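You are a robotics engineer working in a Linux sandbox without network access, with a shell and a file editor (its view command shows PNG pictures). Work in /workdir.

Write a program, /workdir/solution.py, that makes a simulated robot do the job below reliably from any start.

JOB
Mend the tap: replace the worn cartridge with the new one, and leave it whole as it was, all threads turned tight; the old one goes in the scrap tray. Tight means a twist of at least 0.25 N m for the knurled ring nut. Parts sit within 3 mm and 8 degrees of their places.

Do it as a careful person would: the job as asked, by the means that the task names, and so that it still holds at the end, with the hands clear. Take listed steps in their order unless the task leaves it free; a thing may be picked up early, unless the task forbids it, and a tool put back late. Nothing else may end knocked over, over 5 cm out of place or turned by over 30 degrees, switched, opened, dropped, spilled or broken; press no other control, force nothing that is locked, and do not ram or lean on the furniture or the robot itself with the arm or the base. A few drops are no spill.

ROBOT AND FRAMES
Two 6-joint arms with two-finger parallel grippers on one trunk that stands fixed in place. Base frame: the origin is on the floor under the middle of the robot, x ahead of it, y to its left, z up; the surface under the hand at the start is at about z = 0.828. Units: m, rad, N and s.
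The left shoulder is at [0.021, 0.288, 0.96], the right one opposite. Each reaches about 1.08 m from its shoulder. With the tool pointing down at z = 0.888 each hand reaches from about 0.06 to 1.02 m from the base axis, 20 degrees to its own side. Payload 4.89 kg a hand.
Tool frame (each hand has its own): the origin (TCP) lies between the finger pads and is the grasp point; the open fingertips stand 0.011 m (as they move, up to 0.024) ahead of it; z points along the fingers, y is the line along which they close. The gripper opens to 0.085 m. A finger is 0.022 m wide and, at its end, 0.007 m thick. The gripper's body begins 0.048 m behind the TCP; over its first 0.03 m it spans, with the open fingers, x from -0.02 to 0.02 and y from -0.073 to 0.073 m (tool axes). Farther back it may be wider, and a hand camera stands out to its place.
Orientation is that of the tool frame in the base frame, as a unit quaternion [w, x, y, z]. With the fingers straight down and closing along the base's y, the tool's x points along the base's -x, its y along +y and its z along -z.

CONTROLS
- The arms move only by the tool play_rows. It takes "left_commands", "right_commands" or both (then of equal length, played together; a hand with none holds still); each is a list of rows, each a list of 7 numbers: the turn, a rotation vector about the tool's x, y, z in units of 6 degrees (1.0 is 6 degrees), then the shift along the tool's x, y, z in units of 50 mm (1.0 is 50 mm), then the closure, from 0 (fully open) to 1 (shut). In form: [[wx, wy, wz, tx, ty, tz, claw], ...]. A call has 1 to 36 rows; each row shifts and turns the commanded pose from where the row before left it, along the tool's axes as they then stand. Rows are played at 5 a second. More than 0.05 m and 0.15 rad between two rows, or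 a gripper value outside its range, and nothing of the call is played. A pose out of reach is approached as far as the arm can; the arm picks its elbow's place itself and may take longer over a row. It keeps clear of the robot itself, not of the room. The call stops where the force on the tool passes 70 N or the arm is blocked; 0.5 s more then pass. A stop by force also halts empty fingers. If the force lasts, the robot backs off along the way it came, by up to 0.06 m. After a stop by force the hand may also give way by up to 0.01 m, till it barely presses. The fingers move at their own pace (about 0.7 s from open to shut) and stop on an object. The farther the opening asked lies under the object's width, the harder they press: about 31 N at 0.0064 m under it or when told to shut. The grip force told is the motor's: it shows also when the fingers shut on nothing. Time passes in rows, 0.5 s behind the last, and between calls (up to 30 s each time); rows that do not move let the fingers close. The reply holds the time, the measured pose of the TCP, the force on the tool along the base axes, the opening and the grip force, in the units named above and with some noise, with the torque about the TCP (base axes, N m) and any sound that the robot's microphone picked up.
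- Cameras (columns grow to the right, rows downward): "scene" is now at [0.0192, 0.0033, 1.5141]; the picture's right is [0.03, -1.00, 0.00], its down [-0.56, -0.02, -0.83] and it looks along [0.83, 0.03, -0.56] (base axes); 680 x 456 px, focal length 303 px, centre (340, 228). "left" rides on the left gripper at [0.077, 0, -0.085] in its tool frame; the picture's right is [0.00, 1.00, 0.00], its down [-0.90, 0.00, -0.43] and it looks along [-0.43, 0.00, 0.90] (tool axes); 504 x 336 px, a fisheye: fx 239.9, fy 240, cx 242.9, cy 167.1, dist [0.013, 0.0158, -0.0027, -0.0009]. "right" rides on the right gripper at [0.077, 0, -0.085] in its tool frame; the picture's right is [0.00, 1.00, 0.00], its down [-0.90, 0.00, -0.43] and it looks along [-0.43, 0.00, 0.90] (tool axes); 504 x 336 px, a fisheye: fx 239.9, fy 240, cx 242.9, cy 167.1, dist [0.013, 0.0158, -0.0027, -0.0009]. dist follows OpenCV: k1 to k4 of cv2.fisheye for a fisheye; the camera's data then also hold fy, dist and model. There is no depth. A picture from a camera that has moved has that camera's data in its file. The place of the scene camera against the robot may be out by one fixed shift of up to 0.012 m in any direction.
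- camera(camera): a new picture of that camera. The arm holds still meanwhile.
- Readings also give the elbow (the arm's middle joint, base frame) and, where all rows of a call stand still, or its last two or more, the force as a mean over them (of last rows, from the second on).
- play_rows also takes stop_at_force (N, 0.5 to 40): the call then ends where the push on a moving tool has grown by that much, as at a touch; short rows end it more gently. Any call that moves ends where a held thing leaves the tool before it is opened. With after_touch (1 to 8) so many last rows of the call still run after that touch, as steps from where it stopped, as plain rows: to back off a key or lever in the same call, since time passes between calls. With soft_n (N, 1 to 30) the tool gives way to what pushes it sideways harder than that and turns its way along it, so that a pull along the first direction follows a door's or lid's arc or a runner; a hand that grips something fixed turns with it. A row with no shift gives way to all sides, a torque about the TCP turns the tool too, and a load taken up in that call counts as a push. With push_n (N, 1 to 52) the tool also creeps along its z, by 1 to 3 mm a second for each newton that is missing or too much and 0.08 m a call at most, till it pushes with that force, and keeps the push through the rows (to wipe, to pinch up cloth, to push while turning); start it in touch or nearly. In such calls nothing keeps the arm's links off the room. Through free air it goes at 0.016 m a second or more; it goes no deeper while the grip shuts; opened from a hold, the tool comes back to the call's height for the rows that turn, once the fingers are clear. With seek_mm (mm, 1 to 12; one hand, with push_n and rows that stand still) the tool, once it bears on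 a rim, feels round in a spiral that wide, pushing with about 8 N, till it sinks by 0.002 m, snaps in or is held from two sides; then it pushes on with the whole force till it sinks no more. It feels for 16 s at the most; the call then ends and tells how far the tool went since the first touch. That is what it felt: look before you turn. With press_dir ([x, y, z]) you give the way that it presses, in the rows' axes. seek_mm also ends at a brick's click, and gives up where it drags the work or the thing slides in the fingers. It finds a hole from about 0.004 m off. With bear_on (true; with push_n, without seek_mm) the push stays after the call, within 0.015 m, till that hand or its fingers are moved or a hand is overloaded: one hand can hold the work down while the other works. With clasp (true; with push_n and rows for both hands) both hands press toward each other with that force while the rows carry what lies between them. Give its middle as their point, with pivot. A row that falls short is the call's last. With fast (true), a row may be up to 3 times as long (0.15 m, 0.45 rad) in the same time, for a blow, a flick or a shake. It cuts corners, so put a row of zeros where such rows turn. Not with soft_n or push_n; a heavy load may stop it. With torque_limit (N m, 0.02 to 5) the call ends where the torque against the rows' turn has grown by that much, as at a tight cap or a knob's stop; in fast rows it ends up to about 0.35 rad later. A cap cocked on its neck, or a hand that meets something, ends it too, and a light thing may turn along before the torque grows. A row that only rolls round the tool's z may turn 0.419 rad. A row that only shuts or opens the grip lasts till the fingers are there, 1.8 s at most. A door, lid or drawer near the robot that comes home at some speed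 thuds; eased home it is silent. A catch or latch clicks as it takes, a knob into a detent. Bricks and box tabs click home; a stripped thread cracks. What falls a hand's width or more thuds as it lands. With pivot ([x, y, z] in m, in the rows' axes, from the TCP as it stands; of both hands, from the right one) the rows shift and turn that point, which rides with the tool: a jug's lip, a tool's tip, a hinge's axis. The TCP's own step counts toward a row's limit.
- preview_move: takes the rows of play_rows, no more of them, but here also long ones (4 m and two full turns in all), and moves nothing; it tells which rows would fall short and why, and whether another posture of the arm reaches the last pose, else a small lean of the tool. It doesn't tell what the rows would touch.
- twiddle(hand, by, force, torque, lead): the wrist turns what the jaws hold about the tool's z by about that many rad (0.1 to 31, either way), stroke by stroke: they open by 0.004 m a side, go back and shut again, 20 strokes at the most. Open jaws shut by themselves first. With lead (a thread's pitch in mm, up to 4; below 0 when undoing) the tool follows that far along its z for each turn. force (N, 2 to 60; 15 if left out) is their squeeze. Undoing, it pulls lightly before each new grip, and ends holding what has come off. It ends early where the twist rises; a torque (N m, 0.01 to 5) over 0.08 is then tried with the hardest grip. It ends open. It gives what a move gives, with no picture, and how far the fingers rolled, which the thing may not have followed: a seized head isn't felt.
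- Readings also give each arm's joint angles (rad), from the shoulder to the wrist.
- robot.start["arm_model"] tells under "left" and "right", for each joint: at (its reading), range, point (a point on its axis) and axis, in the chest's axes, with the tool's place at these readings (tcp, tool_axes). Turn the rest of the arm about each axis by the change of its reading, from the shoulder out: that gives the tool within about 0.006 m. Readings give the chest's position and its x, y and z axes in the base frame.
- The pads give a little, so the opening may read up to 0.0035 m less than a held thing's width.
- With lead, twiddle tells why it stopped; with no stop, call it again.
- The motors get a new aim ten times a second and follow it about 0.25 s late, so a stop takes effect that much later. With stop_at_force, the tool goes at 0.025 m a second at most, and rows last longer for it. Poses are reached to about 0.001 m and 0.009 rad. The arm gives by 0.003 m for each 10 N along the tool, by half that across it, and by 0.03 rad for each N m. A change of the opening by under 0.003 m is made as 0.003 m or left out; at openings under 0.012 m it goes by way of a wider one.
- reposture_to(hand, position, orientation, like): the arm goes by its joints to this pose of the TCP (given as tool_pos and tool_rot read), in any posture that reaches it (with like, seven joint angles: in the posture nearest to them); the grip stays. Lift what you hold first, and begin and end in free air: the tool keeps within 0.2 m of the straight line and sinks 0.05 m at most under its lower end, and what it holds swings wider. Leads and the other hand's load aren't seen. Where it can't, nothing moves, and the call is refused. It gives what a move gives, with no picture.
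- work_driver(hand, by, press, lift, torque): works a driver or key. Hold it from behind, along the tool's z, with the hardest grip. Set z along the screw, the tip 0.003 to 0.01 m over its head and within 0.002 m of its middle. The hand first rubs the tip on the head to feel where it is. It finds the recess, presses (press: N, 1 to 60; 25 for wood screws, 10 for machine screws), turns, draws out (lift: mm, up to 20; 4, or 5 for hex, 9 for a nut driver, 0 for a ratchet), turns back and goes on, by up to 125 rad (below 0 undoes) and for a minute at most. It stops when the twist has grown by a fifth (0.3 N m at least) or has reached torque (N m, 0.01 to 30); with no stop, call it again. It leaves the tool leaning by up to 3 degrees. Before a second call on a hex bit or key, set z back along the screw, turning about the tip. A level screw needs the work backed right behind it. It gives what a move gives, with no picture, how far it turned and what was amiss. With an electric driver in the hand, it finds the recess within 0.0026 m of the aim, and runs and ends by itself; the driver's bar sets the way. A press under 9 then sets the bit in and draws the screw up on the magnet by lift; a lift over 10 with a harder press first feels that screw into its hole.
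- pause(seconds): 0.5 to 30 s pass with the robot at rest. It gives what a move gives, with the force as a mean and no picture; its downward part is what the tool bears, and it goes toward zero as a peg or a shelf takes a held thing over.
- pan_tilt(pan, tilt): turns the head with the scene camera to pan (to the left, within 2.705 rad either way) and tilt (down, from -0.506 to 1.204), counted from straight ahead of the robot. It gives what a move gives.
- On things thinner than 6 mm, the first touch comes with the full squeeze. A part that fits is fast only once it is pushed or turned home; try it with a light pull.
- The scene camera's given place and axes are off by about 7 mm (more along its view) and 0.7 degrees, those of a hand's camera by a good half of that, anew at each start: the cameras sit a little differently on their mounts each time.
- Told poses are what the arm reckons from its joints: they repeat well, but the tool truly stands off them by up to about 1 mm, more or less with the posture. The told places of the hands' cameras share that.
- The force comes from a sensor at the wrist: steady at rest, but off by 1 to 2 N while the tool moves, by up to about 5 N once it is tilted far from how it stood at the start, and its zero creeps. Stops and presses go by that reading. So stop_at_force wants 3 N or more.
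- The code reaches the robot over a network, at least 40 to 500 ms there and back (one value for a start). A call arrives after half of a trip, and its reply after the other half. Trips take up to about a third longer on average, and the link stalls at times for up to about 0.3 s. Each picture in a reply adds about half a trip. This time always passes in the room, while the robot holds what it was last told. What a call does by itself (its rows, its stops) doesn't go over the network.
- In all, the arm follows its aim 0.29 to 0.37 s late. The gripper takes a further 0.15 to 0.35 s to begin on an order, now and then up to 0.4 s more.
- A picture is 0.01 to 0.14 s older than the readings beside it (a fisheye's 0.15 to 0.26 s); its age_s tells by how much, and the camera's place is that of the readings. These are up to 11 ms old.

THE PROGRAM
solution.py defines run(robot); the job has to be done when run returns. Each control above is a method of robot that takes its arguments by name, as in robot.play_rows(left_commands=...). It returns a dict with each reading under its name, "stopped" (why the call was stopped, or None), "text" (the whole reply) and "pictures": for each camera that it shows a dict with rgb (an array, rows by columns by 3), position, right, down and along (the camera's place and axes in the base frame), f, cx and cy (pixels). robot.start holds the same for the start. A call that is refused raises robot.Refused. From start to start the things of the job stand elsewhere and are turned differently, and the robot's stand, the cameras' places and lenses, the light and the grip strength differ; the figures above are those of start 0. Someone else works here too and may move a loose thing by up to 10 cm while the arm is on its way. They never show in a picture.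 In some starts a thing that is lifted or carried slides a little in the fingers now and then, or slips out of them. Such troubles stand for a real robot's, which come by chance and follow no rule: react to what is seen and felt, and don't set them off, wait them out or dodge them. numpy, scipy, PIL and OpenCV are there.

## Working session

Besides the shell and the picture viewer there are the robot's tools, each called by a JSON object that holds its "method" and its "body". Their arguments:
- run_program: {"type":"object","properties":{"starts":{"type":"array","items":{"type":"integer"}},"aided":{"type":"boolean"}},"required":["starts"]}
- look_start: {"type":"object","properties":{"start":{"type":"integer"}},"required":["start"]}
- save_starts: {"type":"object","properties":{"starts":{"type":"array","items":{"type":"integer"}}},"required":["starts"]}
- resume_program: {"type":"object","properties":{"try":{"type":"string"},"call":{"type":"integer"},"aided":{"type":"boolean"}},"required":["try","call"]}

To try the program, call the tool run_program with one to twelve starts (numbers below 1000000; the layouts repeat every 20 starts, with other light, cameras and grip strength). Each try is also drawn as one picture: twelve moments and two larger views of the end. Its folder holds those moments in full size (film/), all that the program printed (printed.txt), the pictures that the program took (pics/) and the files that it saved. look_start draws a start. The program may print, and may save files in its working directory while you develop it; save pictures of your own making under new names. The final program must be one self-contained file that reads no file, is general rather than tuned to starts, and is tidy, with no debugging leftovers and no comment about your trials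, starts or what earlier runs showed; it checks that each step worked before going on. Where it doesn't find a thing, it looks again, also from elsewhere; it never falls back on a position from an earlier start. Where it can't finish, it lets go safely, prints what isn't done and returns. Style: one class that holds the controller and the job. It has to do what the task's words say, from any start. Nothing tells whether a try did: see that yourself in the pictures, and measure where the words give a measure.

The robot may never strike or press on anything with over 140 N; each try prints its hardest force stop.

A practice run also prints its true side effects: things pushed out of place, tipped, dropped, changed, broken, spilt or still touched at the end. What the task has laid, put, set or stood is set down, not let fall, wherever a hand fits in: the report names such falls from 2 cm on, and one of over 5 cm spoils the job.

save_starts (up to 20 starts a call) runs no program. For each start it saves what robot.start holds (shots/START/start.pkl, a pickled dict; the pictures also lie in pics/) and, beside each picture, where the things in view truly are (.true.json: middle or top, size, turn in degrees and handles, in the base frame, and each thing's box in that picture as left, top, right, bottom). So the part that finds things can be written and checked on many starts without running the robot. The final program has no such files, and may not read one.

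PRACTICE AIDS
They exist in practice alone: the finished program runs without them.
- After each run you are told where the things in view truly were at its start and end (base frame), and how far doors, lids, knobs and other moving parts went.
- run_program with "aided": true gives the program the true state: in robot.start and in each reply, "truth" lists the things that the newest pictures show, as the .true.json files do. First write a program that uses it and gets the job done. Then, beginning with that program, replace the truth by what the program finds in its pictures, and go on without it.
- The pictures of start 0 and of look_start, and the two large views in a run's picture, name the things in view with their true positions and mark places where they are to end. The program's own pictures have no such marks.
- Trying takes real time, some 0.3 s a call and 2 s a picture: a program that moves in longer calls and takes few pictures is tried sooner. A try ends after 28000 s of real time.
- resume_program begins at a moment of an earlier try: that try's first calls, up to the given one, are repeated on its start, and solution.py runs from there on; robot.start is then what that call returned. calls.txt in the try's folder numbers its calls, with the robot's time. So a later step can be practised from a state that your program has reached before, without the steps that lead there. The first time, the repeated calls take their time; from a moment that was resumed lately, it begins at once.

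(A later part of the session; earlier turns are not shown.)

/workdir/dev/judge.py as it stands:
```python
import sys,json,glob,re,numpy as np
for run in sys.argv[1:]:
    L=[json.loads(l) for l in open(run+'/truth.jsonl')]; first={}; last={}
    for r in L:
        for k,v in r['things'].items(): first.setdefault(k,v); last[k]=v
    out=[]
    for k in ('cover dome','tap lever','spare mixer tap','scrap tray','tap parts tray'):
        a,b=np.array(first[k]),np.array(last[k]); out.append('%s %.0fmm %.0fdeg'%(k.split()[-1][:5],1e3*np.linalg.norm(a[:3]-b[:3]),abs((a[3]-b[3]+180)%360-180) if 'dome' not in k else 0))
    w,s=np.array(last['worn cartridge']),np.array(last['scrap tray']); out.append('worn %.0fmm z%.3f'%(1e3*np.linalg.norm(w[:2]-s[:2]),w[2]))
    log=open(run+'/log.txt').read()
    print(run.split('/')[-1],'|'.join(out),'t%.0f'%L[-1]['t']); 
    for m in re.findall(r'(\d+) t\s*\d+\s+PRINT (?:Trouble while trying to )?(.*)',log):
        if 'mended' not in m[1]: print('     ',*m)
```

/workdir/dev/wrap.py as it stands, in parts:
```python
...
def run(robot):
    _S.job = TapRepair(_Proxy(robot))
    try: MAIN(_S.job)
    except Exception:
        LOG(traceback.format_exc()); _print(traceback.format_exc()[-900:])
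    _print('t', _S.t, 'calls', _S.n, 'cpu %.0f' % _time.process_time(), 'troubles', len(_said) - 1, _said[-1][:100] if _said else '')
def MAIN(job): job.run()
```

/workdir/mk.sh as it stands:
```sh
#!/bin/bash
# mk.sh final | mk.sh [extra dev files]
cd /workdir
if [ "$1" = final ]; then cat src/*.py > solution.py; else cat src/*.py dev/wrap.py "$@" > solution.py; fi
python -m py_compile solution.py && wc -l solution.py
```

```bash
cd /workdir && awk '$1>=60' runs/043_start9/log.txt | grep -v "= twist\|torque=\|= gap" | cut -c1-118 | awk '$1<=112 || ($1>=158 && $1<=222)'; grep -h "= measure .* tray" runs/043_*/log.txt | cut -c1-100
```

```text
 60 t100   = measure tap True q0.72 err [0.3 0.  0.5] yaw 0.1 tilt 0.0/0 cpu1
 61 t102   . l 1 at [ 554.1   29.5 1040.5] F [ 0.1  0.5 -0.5] Tz 0.01 w57.1  
 62 t104   . l 1 stop_a=8 at [ 554.9   29.6 1005.8] F [ 0.4  0.2 -0.6] Tz 0.01 w57.1  
 64 t107   . l 5 stop_a=20 at [ 555.2   29.4 1017.6] F [ 0.2  0.5 -1.6] Tz -0.02 w41.5  pop
 65 t108   . l 1 stop_a=10 at [ 554.2   29.8 1029.4] F [ 0.3 -0.2 -2.2] Tz -0.01 w41.5  
 66 t109   . l 1 stop_a=10 at [ 555.    30.  1039.7] F [ 0.2  0.4 -1.6] Tz -0.02 w41.5  
 66 t109  > put_down left
 67 t110   . l 1 at [ 554.7   29.8 1052.1] F [-0.4  0.3 -1.8] Tz -0.01 w41.5  
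 68 t112   . l 6 at [ 537.2  141.7 1051.6] F [-0.4 -0.2 -1. ] Tz 0.0 w41.5  
 69 t114   . l 6 at [537.6 142.3 948.1] F [ 0.   0.4 -0.6] Tz 0.0 w41.5  
 70 t117   . l 11 at [503.3 359.8 947.7] F [ 0.1 -0.2 -1.3] Tz -0.01 w41.5  
 72 t118   = measure_grip left lever q0.60 grip [ 0.7 -0.2 24.2] [-0.2  0.1] err [1.1 0.3 0.6] yaw -0.3 tilt 0.0/0 PRI
 72 t118   = measure parts tray True q0.82 err [ 2.5 -0.4  0.5] yaw -0.2 tilt 0.0/0 cpu0
 73 t120   . l 1 at [503.3 357.8 947. ] F [ 0.3  0.4 -0.8] Tz 0.0 w41.5  
 74 t122   . l 6 at [503.  356.9 882.7] F [ 0.4  0.5 -1. ] Tz 0.02 w41.5  
 75 t125   . l 19 stop_a=3.5 at [503.8 356.9 856.4] F [0.5 0.3 1.1] Tz 0.0 w41.5 the force on the tool changed by a 
 77 t128   . l 5 at [503.6 356.9 896.9] F [ 0.   0.8 -0.5] Tz -0.02 w57.1  
 78 t129   . l 1 at [503.  357.  926.2] F [ 0.3  0.4 -0.2] Tz -0.01 w57.1  
 80 t130   = measure lever True q0.72 err [0.8 0.2 0.5] yaw 0.7 tilt 0.0/0 cpu0
 81 t133  . l 2 stop_a=18 at [503.4 356.8 981.7] F [ 0.1  0.7 -0.5] Tz 0.0 w57.1  
 81 t133  > pick_up left dome
 83 t136   . l 2 at [ 503.7  357.  1051.8] F [ 0.1  0.4 -0.4] Tz -0.01 w72.4  
 84 t138   . l 9 at [ 553.2   28.4 1050.9] F [-0.3  0.4 -0.4] Tz 0.0 w72.4  
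 85 t139   . l 1 at [ 554.7   30.4 1047.7] F [-0.1  0.1  0.3] Tz 0.0 w72.4  
 87 t140   = measure tap True q0.71 err [ 0.3 -0.5  0.5] yaw 0.7 tilt 0.0/0 cpu0
 88 t142   . l 1 at [ 554.3   29.3 1021.5] F [ 0.2  0.6 -0.5] Tz 0.0 w72.4  
 89 t144   . l 2 stop_a=8 at [554.2  29.  972.4] F [0.1 0.7 0.3] Tz 0.02 w72.4  
 91 t148   . l 5 stop_a=20 at [554.2  29.1 984.1] F [ 0.2  0.5 -0.3] Tz -0.02 w56.8  pop
 92 t150   . l 2 stop_a=10 at [ 554.5   30.1 1009.1] F [-0.2  0.9 -0.7] Tz -0.03 w56.8  
 93 t152   . l 2 stop_a=10 at [ 554.   30. 1033.] F [ 0.2  0.5 -0.7] Tz -0.02 w56.8  
 93 t152  > put_down left
 94 t153   . l 1 at [ 554.1   30.  1051.7] F [ 0.   0.  -0.6] Tz -0.02 w56.8  
 95 t155   . l 7 at [ 510.5  143.9 1051.9] F [ 0.2  0.6 -0.5] Tz 0.0 w56.8  
 96 t157   . l 6 at [509.6 144.2 946.4] F [-0.1  0.1 -0.2] Tz 0.02 w56.8  
 97 t159   . l 7 at [463.4 265.9 945.8] F [ 0.   0.4 -0.1] Tz 0.0 w56.8  
 99 t160   = measure_grip left dome q0.59 grip [ 0.1 -0.5 22.9] [-0.2  0.5] err [ 0.4 -0.7  1.4] yaw 0.7 tilt 0.1/0 PR
 99 t160   = measure parts tray True q0.80 err [0.9 1.2 0.5] yaw -0.1 tilt 0.0/0 cpu0
100 t161   . l 1 at [461.5 266.4 945.8] F [ 0.   0.2 -0.8] Tz 0.0 w56.8  
101 t163   . l 6 at [461.5 266.2 880.5] F [-0.1  0.7  0.3] Tz 0.0 w56.8  
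102 t166   . l 18 stop_a=3.5 at [461.3 266.2 856.6] F [0.5 0.2 1.4] Tz 0.01 w56.8 the force on the tool changed by a 
104 t169   . l 4 at [460.8 266.4 896.4] F [-0.2  0.3 -0.2] Tz -0.01 w72.8  
105 t170   . l 1 at [460.9 266.4 926.6] F [-0.2  0.7 -0.4] Tz -0.01 w72.8  
107 t171   = measure dome True q0.72 err [ 1.5 -0.9  0.5] yaw 0.1 tilt 0.0/0 cpu0
108 t174  . l 2 stop_a=18 at [460.8 266.5 981.3] F [ 0.5  0.5 -0.5] Tz -0.01 w72.8  
108 t174  > pick_up left nut
110 t177   . l 2 at [ 461.1  266.5 1052.1] F [ 0.   0.1 -0.2] Tz -0.01 w65.6  
111 t180   . l 7 at [ 554.    29.7 1051. ] F [-0.7  0.3  0.3] Tz -0.01 w65.6  
158 t305  . l 2 stop_a=18 at [566.2 295.8 980.1] F [ 0.3  0.5 -0.4] Tz -0.02 w65.6  
158 t305  > pick_up right worn cartridge
160 t309   . l 2 stop_a=18 at [ 565.8  295.3 1034. ] F [ 0.  -0.2 -0.4] Tz -0.01 w65.6  
161 t311   . l 4 at [ 566.   294.5 1168.1] F [ 0.2  0.2 -0.1] Tz -0.02 w65.6  
162 t314   . l 12 at [ 330.4  659.5 1270.7] F [ 0.1  0.1 -0.1] Tz -0.01 w65.6  
163 t319   . r 19 at [ 551.8   25.1 1051.8] F [-0.1 -0.2  1. ] Tz 0.02 w39.1  
165 t321   = measure tap True q0.68 err [-1.3  0.4  0.5] yaw 0.6 tilt 0.0/0 cpu0
166 t323   . r 1 at [ 549.    27.1 1040. ] F [ 0.2 -0.1  1. ] Tz 0.03 w39.1  
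167 t326   . r 2 stop_a=8 at [549.7  26.7 992.9] F [-0.1  0.8  1.1] Tz 0.01 w39.1  
169 t329   . r 4 stop_a=20 at [ 549.4   26.6 1004.2] F [-0.6  0.1 -0.2] Tz 0.0 w22.8  
170 t330   . r 1 stop_a=10 at [ 549.3   26.7 1022.8] F [-0.3  0.1 -0.2] Tz 0.01 w22.8  
171 t331   . r 1 stop_a=10 at [ 549.8   26.7 1039.5] F [-0.2  0.   0.1] Tz -0.01 w22.8  
171 t331  > put_down right
172 t332   . r 1 at [ 549.9   26.8 1052.6] F [-0.1  0.  -0.4] Tz 0.03 w22.8  
173 t334   . r 5 at [ 549.5  -56.2 1052.4] F [-0.4  0.5 -0.1] Tz 0.01 w22.8  
174 t336   . r 6 at [550.4 -55.9 940.7] F [ 0.  -0.1  0.5] Tz 0.03 w22.8  
175 t338   . r 8 at [ 548.6 -196.3  941.2] F [-0.3  0.   0.1] Tz 0.02 w22.8  
177 t340   = measure_grip right worn cartridge q0.44 grip [11.6  1.2 64.3] [-14.1  -0.1] err [-0.9 -0.1 -0.1] yaw 0.7 
177 t340   = measure scrap tray True q0.74 err [-1.4 -2.   0. ] yaw -1.2 tilt 0.0/0 cpu0
178 t341   . r 1 at [ 548.6 -197.3  940.7] F [-0.4  0.4  0.4] Tz 0.01 w22.8  
179 t342   . r 2 at [ 549.1 -197.3  919.3] F [-0.5  0.   0.4] Tz 0.02 w22.8  
180 t345   . r 18 stop_a=3.5 at [ 549.4 -197.   897.1] F [-0.1  0.1  1.6] Tz 0.04 w22.8 the force on the tool changed 
182 t348   . r 5 at [ 540.  -202.3  935.4] F [-0.7 -0.1  0.6] Tz 0.01 w38.4  
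183 t349   . r 1 at [ 540.3 -202.2  966.2] F [-0.5  0.3  0.7] Tz 0.0 w38.4  
185 t350   = measure worn cartridge True q0.61 err [-1.8 -0.   0. ] yaw 0.6 tilt 0.0/0 cpu0
186 t353  . r 2 stop_a=18 at [ 540.2 -202.3 1020.8] F [-0.6 -0.2  0.7] Tz 0.02 w38.4  
186 t353  > offer left new cartridge
186 t353   > pick_up left new cartridge
188 t356    . r 1 stop_a=18 at [ 540.2 -202.2 1042.2] F [-0.4  0.   0.4] Tz 0.01 w38.4  
189 t358    . r 4 at [ 539.9 -202.5 1167.7] F [-0.4 -0.1  0.9] Tz 0.02 w38.4  
190 t361    . r 13 at [ 329.1 -659.9 1267.9] F [0.3 0.2 0. ] Tz 0.0 w38.4  
191 t365    . l 14 at [ 554.5  211.3 1051.2] F [ 0.6 -0.1 -0.4] Tz -0.01 w27.5  
192 t366    . l 2 at [554.6 210.6 984.4] F [ 0.4  0.6 -0.4] Tz 0.01 w27.5  
194 t367    = measure new cartridge True q0.61 err [ 0.3 -0.9  0. ] yaw 3.7 tilt 0.0/0 cpu0
195 t368    . l 2 at [ 554.6  210.6 1052.4] F [ 0.2  0.2 -0.5] Tz 0.01 w27.5  
196 t373    . l 19 at [ 554.8  211.  1052. ] F [0.1 0.1 0. ] Tz -0.01 w27.5  
197 t374    . l 2 at [553.5 212.4 984.2] F [ 0.3  0.  -0.2] Tz 0.02 w27.5  
199 t375    = measure new cartridge True q0.60 err [ 0.3 -0.4  0. ] yaw -1.0 tilt 0.0/0 cpu0
200 t376    . l 1 at [554.4 212.4 959.2] F [ 0.7  0.  -0.5] Tz 0.0 w27.5  
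201 t379    . l 2 stop_a=8 at [554.1 212.4 909.6] F [ 0.8  0.1 -0.1] Tz 0.0 w27.5  
203 t382    . l 5 stop_a=20 at [554.3 212.1 921.4] F [ 0.8  0.  -1.1] Tz -0.02 w11.9  
204 t384    . l 2 stop_a=10 at [554.  211.9 946.9] F [ 0.1  0.2 -1.1] Tz -0.03 w11.9  
205 t386    . l 2 stop_a=10 at [554.1 212.1 970.1] F [ 1.   0.2 -1.6] Tz -0.02 w11.9  
206 t388   . l 6 at [552.6 101.3 969.7] F [ 0.9  0.3 -1.1] Tz -0.01 w11.9  
207 t389   . l 5 at [ 552.6  102.4 1052.3] F [ 0.6  0.2 -0.6] Tz -0.02 w11.9  
208 t394   . l 22 at [ 553.    30.6 1052.5] F [-0.1  0.7 -0.5] Tz 0.0 w11.9  
210 t396   = measure_grip left new cartridge q0.64 grip [-0.  -0.3 76.5] [-0.1 -0. ] err [-0.2  0.   2. ] yaw -0.5 til
210 t396   = measure tap True q0.67 err [0.7 0.1 0.5] yaw 0.1 tilt 0.0/0 cpu0
211 t397   . l 1 at [ 554.4   29.7 1043.7] F [ 0.3  0.5 -1.1] Tz 0.01 w11.9  
212 t398   . l 1 at [ 555.2   30.6 1044.8] F [ 0.4 -0.4 -1.1] Tz -0.01 w11.9  
213 t399   . l 1 at [ 554.1   29.6 1044.6] F [ 0.3  0.4 -0.6] Tz -0.01 w11.9  
214 t403   . l 21 stop_a=6 at [ 554.2   29.4 1006.5] F [-0.1 -0.6  0.7] Tz 0.0 w11.9 the force on the tool changed by 
216 t407   . l 1 stop_a=18 at [ 553.7   29.6 1042.3] F [ 0.2  0.1 -0.9] Tz -0.03 w27.5  
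218 t408   = measure tap True q0.72 err [0.9 0.1 0.5] yaw 0.0 tilt 0.0/0 cpu0
218 t408  = confirm left new cartridge q0.77 dz 0.5 err [ 0.5 -0.6  0.5] yaw 0.6 tilt 0.0/0 cpu0
218 t408  > screw_on
218 t408   > offer left nut
218 t408    > pick_up left nut
220 t411     . l 1 at [ 553.8   29.6 1051.6] F [ 0.   0.  -0.5] Tz -0.03 w64.9  
221 t413     . l 7 at [ 566.8  295.6 1052.1] F [ 0.3 -0.1 -0.5] Tz -0.01 w64.9  
222 t414     . l 4 at [566.7 295.2 930.6] F [ 0.  -0.4  0.1] Tz 0.01 w64.9  
 27 t 54    = measure scrap tray True q0.73 err [ 4.2  0.4 -5.1] yaw -0.2 tilt 0.0/0 cpu0
 30 t 57    = measure scrap tray True q0.73 err [ 3.9 -0.4 -5.1] yaw -0.0 tilt 0.0/0 cpu0
 53 t 98    = measure parts tray True q0.86 err [-0.8 -1.9 -0.7] yaw 0.4 tilt 0.0/0 cpu0
 69 t126   = measure parts tray True q0.77 err [ 2.2 -0.3  0.5] yaw 0.5 tilt 0.0/0 cpu0
 96 t169   = measure parts tray True q0.85 err [1.9 0.5 0.5] yaw -0.0 tilt 0.0/0 cpu0
142 t295   = measure parts tray True q0.77 err [2.9 1.7 0.5] yaw 0.4 tilt 0.0/0 cpu0
170 t345   = measure scrap tray True q0.62 err [ 0.2 -1.2  0. ] yaw -0.3 tilt 0.0/0 cpu0
358 t757       = measure parts tray True q0.88 err [ 1.8 -1.1  0.5] yaw 0.2 tilt 0.0/0 cpu0
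402 t843   = measure scrap tray True q0.70 err [ 1.3 -2.2  0. ] yaw -0.2 tilt 0.0/0 cpu0
 27 t 49    = measure scrap tray True q0.74 err [-4.7  4.6 -3.2] yaw 0.2 tilt 0.0/0 cpu0
 30 t 51    = measure scrap tray True q0.74 err [-3.8  4.3 -6.6] yaw 0.2 tilt 0.0/0 cpu0
 53 t 90    = measure parts tray True q0.83 err [0.8 0.5 4. ] yaw -0.4 tilt 0.0/0 cpu0
 56 t 92    = measure parts tray True q0.82 err [0.8 0.1 3.9] yaw -0.3 tilt 0.0/0 cpu0
 72 t118   = measure parts tray True q0.82 err [ 2.5 -0.4  0.5] yaw -0.2 tilt 0.0/0 cpu0
 99 t160   = measure parts tray True q0.80 err [0.9 1.2 0.5] yaw -0.1 tilt 0.0/0 cpu0
149 t290   = measure parts tray True q0.68 err [1.5 1.5 0.5] yaw 0.3 tilt 0.0/0 cpu0
177 t340   = measure scrap tray True q0.74 err [-1.4 -2.   0. ] yaw -1.2 tilt 0.0/0 cpu0
333 t642   = measure scrap tray True q0.69 err [0.2 1.  0. ] yaw -0.2 tilt 0.0/0 cpu0
```

```bash
cd /workdir && sed -i "s/if 'mended' not in m\[1\]/if 'mended' not in m[1] and 'is tight' not in m[1]/" dev/judge.py && sed -i "s/'troubles', len(_said) - 1/'troubles', sum('Trouble' in s for s in _said)/" dev/wrap.py && ./mk.sh && rm -rf /tmp/src_v11 && cp -r src /tmp/src_v11
```

```text
1558 solution.py
```

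{"method": "run_program", "body": {"starts": [210,211,212,213,214,215,216,217,218,219,201,203], "aided": true}}

```text
start 210: the program ran to its end; ended at 883 s after 388 calls; force stops 0; side effects: none; picture: runs/044_start210/film.png
truly, at the start (base frame, m): spare mixer tap middle [0.579, -0.041, 0.895], turned -65.0 degrees; new cartridge middle [0.528, 0.145, 0.868], turned 158.0 degrees; cover dome middle [0.607, -0.028, 0.964], turned -65.0 degrees; tap lever middle [0.578, -0.042, 0.999], turned -65.0 degrees; scrap tray top [0.508, -0.296, 0.832], turned -82.0 degrees; scrap tray middle [0.508, -0.296, 0.843], turned -82.0 degrees; rechargeable battery middle [0.73, -0.25, 0.853], turned -80.0 degrees; rechargeable battery middle [0.75, -0.215, 0.853], turned -80.0 degrees; battery tester test button middle [0.746, -0.334, 0.851], slid to -0.0 (shut 0.0, open 0.003); silver ring middle [0.73, -0.09, 0.832], turned -90.0 degrees
truly, at the end (base frame, m): spare mixer tap middle [0.579, -0.041, 0.895], turned -65.0 degrees; cover dome middle [0.607, -0.028, 0.964], turned -65.0 degrees; tap lever middle [0.578, -0.042, 0.999], turned -65.0 degrees; worn cartridge middle [0.51, -0.297, 0.868], turned -55.0 degrees; scrap tray top [0.508, -0.296, 0.832], turned -82.0 degrees; mixer tap leaflet middle [0.576, 0.698, 0.961], turned -87.0 degrees
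truly, parts that move: battery tester test button slides from 0 (shut) to 3 (open) mm: -0 at the start, -0 to -0 on the way, -0 at the end; scent diffuser mist button slides from 0 (shut) to 3 (open) mm: -0 at the start, -0 to -0 on the way, -0 at the end; ultraviolet box lid turns from 0 (shut) to 100 (open) degrees: -0 at the start, -0 to -0 on the way, -0 at the end; ultraviolet box start button slides from 0 (shut) to 3 (open) mm: -0 at the start, -0 to -0 on the way, -0 at the end; top right bench drawer slides from 0 (shut) to 380 (open) mm: 0 at the start, 0 to 0 on the way, 0 at the end; top centre bench drawer slides from 0 (shut) to 380 (open) mm: 0 at the start, 0 to 0 on the way, 0 at the end; wax warmer heat dial turns from 0 (shut) to 180 (open) degrees: 0 at the start, 0 to 0 on the way, 0 at the end; ultrasonic cleaner start button slides from 0 (shut) to 3 (open) mm: -0 at the start, -0 to -0 on the way, -0 at the end
t 883.3 calls 388 cpu 39 troubles 2 The tap is mended.

start 211: the program ran to its end; ended at 742 s after 386 calls; force stops 0; side effects: none; picture: runs/044_start211/film.png
truly, at the start (base frame, m): spare mixer tap middle [0.504, -0.056, 0.895], turned -117.0 degrees; new cartridge middle [0.484, 0.132, 0.868], turned 77.0 degrees; cover dome middle [0.532, -0.069, 0.964], turned -117.0 degrees; tap lever middle [0.503, -0.055, 0.999], turned -117.0 degrees; scrap tray top [0.546, -0.292, 0.832], turned -82.0 degrees; tap parts tray middle [0.512, 0.208, 0.834], turned -94.0 degrees; measuring jug middle [0.74, 0.27, 0.9], turned 110.0 degrees; reading glasses middle [0.71, 0.05, 0.849], turned -78.0 degrees; scrap tray middle [0.546, -0.292, 0.843], turned -82.0 degrees; rechargeable battery middle [0.68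, -0.25, 0.853], turned -80.0 degrees; battery tester test button middle [0.696, -0.334, 0.851], slid to -0.0 (shut 0.0, open 0.003); rechargeable battery middle [0.7, -0.215, 0.853], turned -80.0 degrees
truly, at the end (base frame, m): spare mixer tap middle [0.504, -0.056, 0.895], turned -116.0 degrees; cover dome middle [0.532, -0.069, 0.964], turned -116.0 degrees; tap lever middle [0.503, -0.055, 0.999], turned -117.0 degrees; worn cartridge middle [0.546, -0.291, 0.868], turned -112.0 degrees; scrap tray top [0.546, -0.292, 0.832], turned -82.0 degrees; mixer tap leaflet middle [0.531, 0.653, 0.961], turned -90.0 degrees
truly, parts that move: battery tester test button slides from 0 (shut) to 3 (open) mm: -0 at the start, -0 to -0 on the way, -0 at the end; ultraviolet box lid turns from 0 (shut) to 100 (open) degrees: -0 at the start, -0 to -0 on the way, -0 at the end; ultraviolet box start button slides from 0 (shut) to 3 (open) mm: -0 at the start, -0 to -0 on the way, -0 at the end; scent diffuser mist button slides from 0 (shut) to 3 (open) mm: -0 at the start, -0 to -0 on the way, -0 at the end; top centre bench drawer slides from 0 (shut) to 380 (open) mm: 0 at the start, 0 to 0 on the way, 0 at the end; wax warmer heat dial turns from 0 (shut) to 180 (open) degrees: 0 at the start, 0 to 0 on the way, 0 at the end; middle centre bench drawer slides from 0 (shut) to 380 (open) mm: 0 at the start, 0 to 0 on the way, 0 at the end; top right bench drawer slides from 0 (shut) to 380 (open) mm: 0 at the start, 0 to 0 on the way, 0 at the end
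t 742.0 calls 386 cpu 35 troubles 1 The tap is mended.

start 212: the program ran to its end; ended at 631 s after 330 calls; force stops 0; side effects: none; picture: runs/044_start212/film.png
truly, at the start (base frame, m): spare mixer tap middle [0.613, 0.008, 0.895], turned -71.0 degrees; new cartridge middle [0.595, 0.217, 0.868], turned 36.0 degrees; cover dome middle [0.642, 0.018, 0.964], turned -71.0 degrees; tap lever middle [0.611, 0.008, 0.999], turned -71.0 degrees; scrap tray top [0.597, -0.205, 0.832], turned -122.0 degrees; tap parts tray middle [0.614, 0.29, 0.834], turned -90.0 degrees; scrap tray middle [0.597, -0.205, 0.843], turned -122.0 degrees; measuring jug middle [0.84, 0.32, 0.9], turned 110.0 degrees
truly, at the end (base frame, m): spare mixer tap middle [0.613, 0.008, 0.895], turned -71.0 degrees; cover dome middle [0.642, 0.018, 0.964], turned -72.0 degrees; tap lever middle [0.611, 0.008, 0.999], turned -72.0 degrees; worn cartridge middle [0.596, -0.205, 0.868], turned -62.0 degrees; scrap tray top [0.597, -0.205, 0.832], turned -122.0 degrees
truly, parts that move: battery tester test button slides from 0 (shut) to 3 (open) mm: -0 at the start, -0 to -0 on the way, -0 at the end; ultraviolet box lid turns from 0 (shut) to 100 (open) degrees: -0 at the start, -0 to -0 on the way, -0 at the end; top right bench drawer slides from 0 (shut) to 380 (open) mm: 0 at the start, 0 to 0 on the way, 0 at the end; top centre bench drawer slides from 0 (shut) to 380 (open) mm: 0 at the start, 0 to 0 on the way, 0 at the end; wax warmer heat dial turns from 0 (shut) to 180 (open) degrees: 0 at the start, 0 to 0 on the way, 0 at the end; middle centre bench drawer slides from 0 (shut) to 380 (open) mm: 0 at the start, 0 to 0 on the way, 0 at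 the end; ultrasonic cleaner start button slides from 0 (shut) to 3 (open) mm: -0 at the start, -0 to -0 on the way, -0 at the end
t 631.0 calls 330 cpu 31 troubles 0 The tap is mended.

start 213: the program ran to its end; ended at 655 s after 341 calls; force stops 0; side effects: none; picture: runs/044_start213/film.png
truly, at the start (base frame, m): spare mixer tap middle [0.525, -0.046, 0.895], turned -88.0 degrees; new cartridge middle [0.606, 0.16, 0.868], turned -132.0 degrees; cover dome middle [0.556, -0.045, 0.964], turned -88.0 degrees; tap lever middle [0.524, -0.046, 0.999], turned -88.0 degrees; scrap tray top [0.577, -0.284, 0.832], turned -101.0 degrees; tap parts tray middle [0.56, 0.258, 0.834], turned -93.0 degrees; scrap tray middle [0.577, -0.284, 0.843], turned -101.0 degrees
truly, at the end (base frame, m): spare mixer tap middle [0.526, -0.046, 0.895], turned -88.0 degrees; cover dome middle [0.556, -0.045, 0.964], turned -87.0 degrees; tap lever middle [0.524, -0.046, 0.999], turned -88.0 degrees; worn cartridge middle [0.579, -0.282, 0.868], turned -101.0 degrees; scrap tray top [0.577, -0.284, 0.832], turned -101.0 degrees; mixer tap leaflet middle [0.561, 0.729, 0.961], turned -87.0 degrees
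truly, parts that move: battery tester test button slides from 0 (shut) to 3 (open) mm: -0 at the start, -0 to -0 on the way, -0 at the end; ultraviolet box lid turns from 0 (shut) to 100 (open) degrees: -0 at the start, -0 to -0 on the way, -0 at the end; ultraviolet box start button slides from 0 (shut) to 3 (open) mm: -0 at the start, -0 to -0 on the way, -0 at the end; top right bench drawer slides from 0 (shut) to 380 (open) mm: 0 at the start, 0 to 0 on the way, 0 at the end; top centre bench drawer slides from 0 (shut) to 380 (open) mm: 0 at the start, 0 to 0 on the way, 0 at the end; wax warmer heat dial turns from 0 (shut) to 180 (open) degrees: 0 at the start, 0 to 0 on the way, 0 at the end; middle centre bench drawer slides from 0 (shut) to 380 (open) mm: 0 at the start, 0 to 0 on the way, 0 at the end
t 655.0 calls 341 cpu 34 troubles 0 The tap is mended.

start 214: the program ran to its end; ended at 778 s after 413 calls; force stops 0; side effects: none; picture: runs/044_start214/film.png
truly, at the start (base frame, m): spare mixer tap middle [0.612, -0.062, 0.895], turned -67.0 degrees; new cartridge middle [0.64, 0.149, 0.868], turned -55.0 degrees; cover dome middle [0.641, -0.051, 0.964], turned -67.0 degrees; tap lever middle [0.611, -0.063, 0.999], turned -67.0 degrees; scrap tray top [0.591, -0.298, 0.832], turned -72.0 degrees; scrap tray middle [0.591, -0.298, 0.843], turned -72.0 degrees; tap parts tray middle [0.62, 0.225, 0.834], turned -93.0 degrees; battery tester test button middle [0.796, -0.334, 0.851], slid to -0.0 (shut 0.0, open 0.003); rechargeable battery middle [0.78, -0.25, 0.853], turned -80.0 degrees; measuring jug middle [0.84, 0.27, 0.9], turned 110.0 degrees; rechargeable battery middle [0.8, -0.215, 0.853], turned -80.0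 degrees
truly, at the end (base frame, m): spare mixer tap middle [0.613, -0.062, 0.895], turned -67.0 degrees; cover dome middle [0.641, -0.05, 0.964], turned -67.0 degrees; tap lever middle [0.611, -0.063, 0.999], turned -68.0 degrees; worn cartridge middle [0.59, -0.298, 0.868], turned -106.0 degrees; scrap tray top [0.591, -0.298, 0.832], turned -72.0 degrees; mixer tap leaflet middle [0.604, 0.65, 0.961], turned -89.0 degrees
truly, parts that move: battery tester test button slides from 0 (shut) to 3 (open) mm: -0 at the start, -0 to -0 on the way, -0 at the end; scent diffuser mist button slides from 0 (shut) to 3 (open) mm: -0 at the start, -0 to -0 on the way, -0 at the end; ultraviolet box lid turns from 0 (shut) to 100 (open) degrees: -0 at the start, -0 to -0 on the way, -0 at the end; ultraviolet box start button slides from 0 (shut) to 3 (open) mm: -0 at the start, -0 to -0 on the way, -0 at the end; top right bench drawer slides from 0 (shut) to 380 (open) mm: 0 at the start, 0 to 0 on the way, 0 at the end; top centre bench drawer slides from 0 (shut) to 380 (open) mm: 0 at the start, 0 to 0 on the way, 0 at the end; wax warmer heat dial turns from 0 (shut) to 180 (open) degrees: 0 at the start, 0 to 0 on the way, 0 at the end; ultrasonic cleaner start button slides from 0 (shut) to 3 (open) mm: -0 at the start, -0 to -0 on the way, -0 at the end
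t 777.5 calls 413 cpu 42 troubles 3 The tap is mended.

start 215: the program ran to its end; ended at 811 s after 398 calls; force stops 0; side effects: none; picture: runs/044_start215/film.png
truly, at the start (base frame, m): spare mixer tap middle [0.543, 0.042, 0.895], turned -113.0 degrees; new cartridge middle [0.575, 0.265, 0.868], turned -19.0 degrees; cover dome middle [0.572, 0.03, 0.964], turned -113.0 degrees; tap lever middle [0.542, 0.042, 0.999], turned -113.0 degrees; scrap tray top [0.547, -0.194, 0.832], turned -104.0 degrees; scrap tray middle [0.547, -0.194, 0.843], turned -104.0 degrees; tap parts tray middle [0.58, 0.337, 0.834], turned -91.0 degrees; rechargeable battery middle [0.73, -0.15, 0.853], turned -80.0 degrees; battery tester test button middle [0.746, -0.234, 0.851], slid to -0.0 (shut 0.0, open 0.003); rechargeable battery middle [0.75, -0.115, 0.853], turned -80.0 degrees; measuring jug middle [0.79, 0.37, 0.9], turned 110.0 degrees; battery tester middle [0.78, -0.23, 0.848], turned -84.0 degrees; reading glasses middle [0.76, 0.15, 0.849], turned -78.0 degrees
truly, at the end (base frame, m): spare mixer tap middle [0.543, 0.042, 0.895], turned -113.0 degrees; cover dome middle [0.572, 0.03, 0.964], turned -105.0 degrees; tap lever middle [0.541, 0.042, 0.999], turned -111.0 degrees; worn cartridge middle [0.548, -0.193, 0.868], turned -138.0 degrees; scrap tray top [0.547, -0.194, 0.832], turned -104.0 degrees; mixer tap leaflet middle [0.554, 0.782, 0.961], turned -92.0 degrees
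truly, parts that move: battery tester test button slides from 0 (shut) to 3 (open) mm: -0 at the start, -0 to -0 on the way, -0 at the end; ultraviolet box lid turns from 0 (shut) to 100 (open) degrees: -0 at the start, -0 to -0 on the way, -0 at the end; ultraviolet box start button slides from 0 (shut) to 3 (open) mm: -0 at the start, -0 to -0 on the way, -0 at the end; top right bench drawer slides from 0 (shut) to 380 (open) mm: 0 at the start, 0 to 0 on the way, 0 at the end; wax warmer heat dial turns from 0 (shut) to 180 (open) degrees: 0 at the start, 0 to 0 on the way, 0 at the end; top centre bench drawer slides from 0 (shut) to 380 (open) mm: 0 at the start, 0 to 0 on the way, 0 at the end; middle centre bench drawer slides from 0 (shut) to 380 (open) mm: 0 at the start, 0 to 0 on the way, 0 at the end
t 810.5 calls 398 cpu 63 troubles 1 The tap is mended.

start 216: the program ran to its end; ended at 702 s after 331 calls; force stops 0; side effects: none; picture: runs/044_start216/film.png
truly, at the start (base frame, m): spare mixer tap middle [0.559, 0.025, 0.895], turned -88.0 degrees; new cartridge middle [0.498, 0.203, 0.868], turned -92.0 degrees; cover dome middle [0.59, 0.026, 0.964], turned -88.0 degrees; tap lever middle [0.557, 0.025, 0.999], turned -88.0 degrees; scrap tray top [0.548, -0.219, 0.832], turned -86.0 degrees; scrap tray middle [0.548, -0.219, 0.843], turned -86.0 degrees; rechargeable battery middle [0.73, -0.2, 0.853], turned -80.0 degrees; rechargeable battery middle [0.75, -0.165, 0.853], turned -80.0 degrees; battery tester test button middle [0.746, -0.284, 0.851], slid to -0.0 (shut 0.0, open 0.003); tap parts tray middle [0.553, 0.281, 0.834], turned -92.0 degrees; battery tester middle [0.78, -0.28, 0.848], turned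 -84.0 degrees; silver ring middle [0.73, -0.04, 0.832], turned -90.0 degrees
truly, at the end (base frame, m): spare mixer tap middle [0.559, 0.025, 0.895], turned -88.0 degrees; cover dome middle [0.59, 0.026, 0.964], turned -88.0 degrees; tap lever middle [0.558, 0.025, 0.999], turned -88.0 degrees; worn cartridge middle [0.549, -0.218, 0.868], turned -88.0 degrees; scrap tray top [0.548, -0.219, 0.832], turned -86.0 degrees; mixer tap leaflet middle [0.56, 0.718, 0.961], turned -95.0 degrees
truly, parts that move: battery tester test button slides from 0 (shut) to 3 (open) mm: -0 at the start, -0 to -0 on the way, -0 at the end; ultraviolet box lid turns from 0 (shut) to 100 (open) degrees: -0 at the start, -0 to -0 on the way, -0 at the end; top right bench drawer slides from 0 (shut) to 380 (open) mm: 0 at the start, 0 to 0 on the way, 0 at the end; ultraviolet box start button slides from 0 (shut) to 3 (open) mm: -0 at the start, -0 to -0 on the way, -0 at the end; top centre bench drawer slides from 0 (shut) to 380 (open) mm: 0 at the start, 0 to 0 on the way, 0 at the end; wax warmer heat dial turns from 0 (shut) to 180 (open) degrees: 0 at the start, 0 to 0 on the way, 0 at the end; middle centre bench drawer slides from 0 (shut) to 380 (open) mm: 0 at the start, 0 to 0 on the way, 0 at the end
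t 701.7 calls 331 cpu 32 troubles 0 The tap is mended.

start 217: the program ran to its end; ended at 672 s after 330 calls; force stops 0; side effects: none; picture: runs/044_start217/film.png
truly, at the start (base frame, m): spare mixer tap middle [0.612, -0.028, 0.895], turned -46.0 degrees; new cartridge middle [0.612, 0.165, 0.868], turned 142.0 degrees; cover dome middle [0.634, -0.007, 0.964], turned -46.0 degrees; tap lever middle [0.611, -0.03, 0.999], turned -46.0 degrees; scrap tray top [0.592, -0.284, 0.832], turned -90.0 degrees; tap parts tray middle [0.598, 0.247, 0.834], turned -92.0 degrees; scrap tray middle [0.592, -0.284, 0.843], turned -90.0 degrees; measuring jug middle [0.84, 0.27, 0.9], turned 110.0 degrees
truly, at the end (base frame, m): spare mixer tap middle [0.612, -0.028, 0.895], turned -46.0 degrees; cover dome middle [0.634, -0.007, 0.964], turned -46.0 degrees; tap lever middle [0.611, -0.029, 0.999], turned -46.0 degrees; worn cartridge middle [0.593, -0.284, 0.868], turned -60.0 degrees; scrap tray top [0.592, -0.284, 0.832], turned -90.0 degrees
truly, parts that move: battery tester test button slides from 0 (shut) to 3 (open) mm: -0 at the start, -0 to -0 on the way, -0 at the end; ultraviolet box lid turns from 0 (shut) to 100 (open) degrees: -0 at the start, -0 to -0 on the way, -0 at the end; ultraviolet box start button slides from 0 (shut) to 3 (open) mm: -0 at the start, -0 to -0 on the way, -0 at the end; top right bench drawer slides from 0 (shut) to 380 (open) mm: 0 at the start, 0 to 0 on the way, 0 at the end; top centre bench drawer slides from 0 (shut) to 380 (open) mm: 0 at the start, 0 to 0 on the way, 0 at the end; wax warmer heat dial turns from 0 (shut) to 180 (open) degrees: 0 at the start, 0 to 0 on the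 way, 0 at the end; middle centre bench drawer slides from 0 (shut) to 380 (open) mm: 0 at the start, 0 to 0 on the way, 0 at the end
t 672.2 calls 330 cpu 33 troubles 0 The tap is mended.

start 218: the program ran to its end; ended at 712 s after 338 calls; force stops 0; side effects: none; picture: runs/044_start218/film.png
truly, at the start (base frame, m): spare mixer tap middle [0.732, 0.045, 0.895], turned -103.0 degrees; new cartridge middle [0.647, 0.239, 0.868], turned -127.0 degrees; cover dome middle [0.762, 0.038, 0.964], turned -103.0 degrees; tap lever middle [0.73, 0.045, 0.999], turned -103.0 degrees; scrap tray top [0.775, -0.183, 0.832], turned -79.0 degrees; tap parts tray middle [0.7, 0.343, 0.834], turned -95.0 degrees
truly, at the end (base frame, m): spare mixer tap middle [0.732, 0.045, 0.895], turned -103.0 degrees; cover dome middle [0.762, 0.038, 0.964], turned -103.0 degrees; tap lever middle [0.73, 0.045, 0.999], turned -103.0 degrees; worn cartridge middle [0.776, -0.182, 0.868], turned -110.0 degrees; scrap tray top [0.775, -0.183, 0.832], turned -79.0 degrees
truly, parts that move: battery tester test button slides from 0 (shut) to 3 (open) mm: -0 at the start, -0 to -0 on the way, -0 at the end; scent diffuser mist button slides from 0 (shut) to 3 (open) mm: -0 at the start, -0 to -0 on the way, -0 at the end; ultraviolet box lid turns from 0 (shut) to 100 (open) degrees: -0 at the start, -0 to -0 on the way, -0 at the end; ultraviolet box start button slides from 0 (shut) to 3 (open) mm: -0 at the start, -0 to -0 on the way, -0 at the end; top centre bench drawer slides from 0 (shut) to 380 (open) mm: 0 at the start, 0 to 0 on the way, 0 at the end; wax warmer heat dial turns from 0 (shut) to 180 (open) degrees: 0 at the start, 0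 to 0 on the way, 0 at the end; ultrasonic cleaner start button slides from 0 (shut) to 3 (open) mm: -0 at the start, -0 to -0 on the way, -0 at the end; middle centre bench drawer slides from 0 (shut) to 380 (open) mm: 0 at the start, 0 to 0 on the way, 0 at the end
t 711.4 calls 338 cpu 34 troubles 0 The tap is mended.

start 219: the program ran to its end; ended at 721 s after 332 calls; force stops 0; side effects: none; picture: runs/044_start219/film.png
truly, at the start (base frame, m): spare mixer tap middle [0.653, 0.095, 0.895], turned -80.0 degrees; new cartridge middle [0.756, 0.247, 0.868], turned -6.0 degrees; cover dome middle [0.683, 0.101, 0.964], turned -80.0 degrees; tap lever middle [0.651, 0.095, 0.999], turned -80.0 degrees; scrap tray top [0.652, -0.159, 0.832], turned -63.0 degrees; scrap tray middle [0.652, -0.159, 0.843], turned -63.0 degrees; tap parts tray middle [0.682, 0.349, 0.834], turned -93.0 degrees
truly, at the end (base frame, m): spare mixer tap middle [0.653, 0.095, 0.895], turned -80.0 degrees; cover dome middle [0.683, 0.1, 0.964], turned -78.0 degrees; tap lever middle [0.651, 0.095, 0.999], turned -80.0 degrees; worn cartridge middle [0.653, -0.159, 0.868], turned -94.0 degrees; scrap tray top [0.652, -0.159, 0.832], turned -63.0 degrees
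truly, parts that move: battery tester test button slides from 0 (shut) to 3 (open) mm: -0 at the start, -0 to -0 on the way, -0 at the end; ultraviolet box lid turns from 0 (shut) to 100 (open) degrees: -0 at the start, -0 to -0 on the way, -0 at the end; top right bench drawer slides from 0 (shut) to 380 (open) mm: 0 at the start, 0 to 0 on the way, 0 at the end; wax warmer heat dial turns from 0 (shut) to 180 (open) degrees: 0 at the start, 0 to 0 on the way, 0 at the end; top centre bench drawer slides from 0 (shut) to 380 (open) mm: 0 at the start, 0 to 0 on the way, 0 at the end; middle centre bench drawer slides from 0 (shut) to 380 (open) mm: 0 at the start, 0 to 0 on the way, 0 at the end; ultrasonic cleaner start button slides from 0 (shut) to 3 (open) mm: -0 at the start, -0 to -0 on the way, -0 at the end
t 720.7 calls 332 cpu 33 troubles 0 The tap is mended.

start 201: the program ran to its end; ended at 1899 s after 625 calls; force stops 0; side effects: none; picture: runs/044_start201/film.png
truly, at the start (base frame, m): spare mixer tap middle [0.739, 0.056, 0.895], turned -65.0 degrees; new cartridge middle [0.748, 0.244, 0.868], turned -97.0 degrees; cover dome middle [0.766, 0.069, 0.964], turned -65.0 degrees; tap lever middle [0.737, 0.055, 0.999], turned -65.0 degrees; scrap tray top [0.757, -0.202, 0.832], turned -68.0 degrees; tap parts tray middle [0.694, 0.322, 0.834], turned -93.0 degrees
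truly, at the end (base frame, m): spare mixer tap middle [0.739, 0.056, 0.895], turned -65.0 degrees; new cartridge middle [0.748, 0.244, 0.868], turned -97.0 degrees; cover dome middle [0.766, 0.069, 0.964], turned -65.0 degrees; tap lever middle [0.644, 0.37, 0.85], turned 52.0 degrees; worn cartridge middle [0.765, 0.068, 0.964], turned -65.0 degrees; scrap tray top [0.757, -0.202, 0.832], turned -68.0 degrees
truly, parts that move: battery tester test button slides from 0 (shut) to 3 (open) mm: -0 at the start, -0 to -0 on the way, -0 at the end; ultraviolet box lid turns from 0 (shut) to 100 (open) degrees: -0 at the start, -0 to -0 on the way, -0 at the end; ultraviolet box start button slides from 0 (shut) to 3 (open) mm: -0 at the start, -0 to -0 on the way, -0 at the end; top centre bench drawer slides from 0 (shut) to 380 (open) mm: 0 at the start, 0 to 0 on the way, 0 at the end; scent diffuser mist button slides from 0 (shut) to 3 (open) mm: -0 at the start, -0 to -0 on the way, -0 at the end; top right bench drawer slides from 0 (shut) to 380 (open) mm: 0 at the start, 0 to 0 on the way, 0 at the end; scent diffuser lid turns from 0 (shut) to 110 (open) degrees: -0 at the start, -0 to -0 on the way, -0 at the end; middle centre bench drawer slides from 0 (shut) to 380 (open) mm: 0 at the start, 0 to 0 on the way, 0 at the end
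t 1898.5 calls 625 cpu 921 troubles 6 Not done: take off the lever; take off the dome; take off the ring nut; put the worn cartridge in th

start 203: the program ran to its end; ended at 797 s after 327 calls; force stops 0; side effects: none; picture: runs/044_start203/film.png
truly, at the start (base frame, m): spare mixer tap middle [0.596, 0.132, 0.895], turned -112.0 degrees; new cartridge middle [0.612, 0.319, 0.868], turned -76.0 degrees; cover dome middle [0.625, 0.12, 0.964], turned -112.0 degrees; tap lever middle [0.595, 0.132, 0.999], turned -112.0 degrees; scrap tray top [0.656, -0.117, 0.832], turned -86.0 degrees; scrap tray middle [0.656, -0.117, 0.843], turned -86.0 degrees; rechargeable battery middle [0.78, -0.1, 0.853], turned -80.0 degrees
truly, at the end (base frame, m): spare mixer tap middle [0.597, 0.132, 0.895], turned -112.0 degrees; cover dome middle [0.625, 0.12, 0.964], turned -106.0 degrees; tap lever middle [0.595, 0.132, 0.999], turned -112.0 degrees; worn cartridge middle [0.656, -0.116, 0.868], turned -116.0 degrees; scrap tray top [0.656, -0.117, 0.832], turned -86.0 degrees
truly, parts that move: battery tester test button slides from 0 (shut) to 3 (open) mm: -0 at the start, -0 to -0 on the way, -0 at the end; ultraviolet box lid turns from 0 (shut) to 100 (open) degrees: -0 at the start, -0 to -0 on the way, -0 at the end; top centre bench drawer slides from 0 (shut) to 380 (open) mm: 0 at the start, 0 to 0 on the way, 0 at the end; wax warmer heat dial turns from 0 (shut) to 180 (open) degrees: 0 at the start, 0 to 0 on the way, 0 at the end; middle centre bench drawer slides from 0 (shut) to 380 (open) mm: 0 at the start, 0 to 0 on the way, 0 at the end; top right bench drawer slides from 0 (shut) to 380 (open) mm: 0 at the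 start, 0 to 0 on the way, 0 at the end
t 796.3 calls 327 cpu 35 troubles 0 The tap is mended.
```

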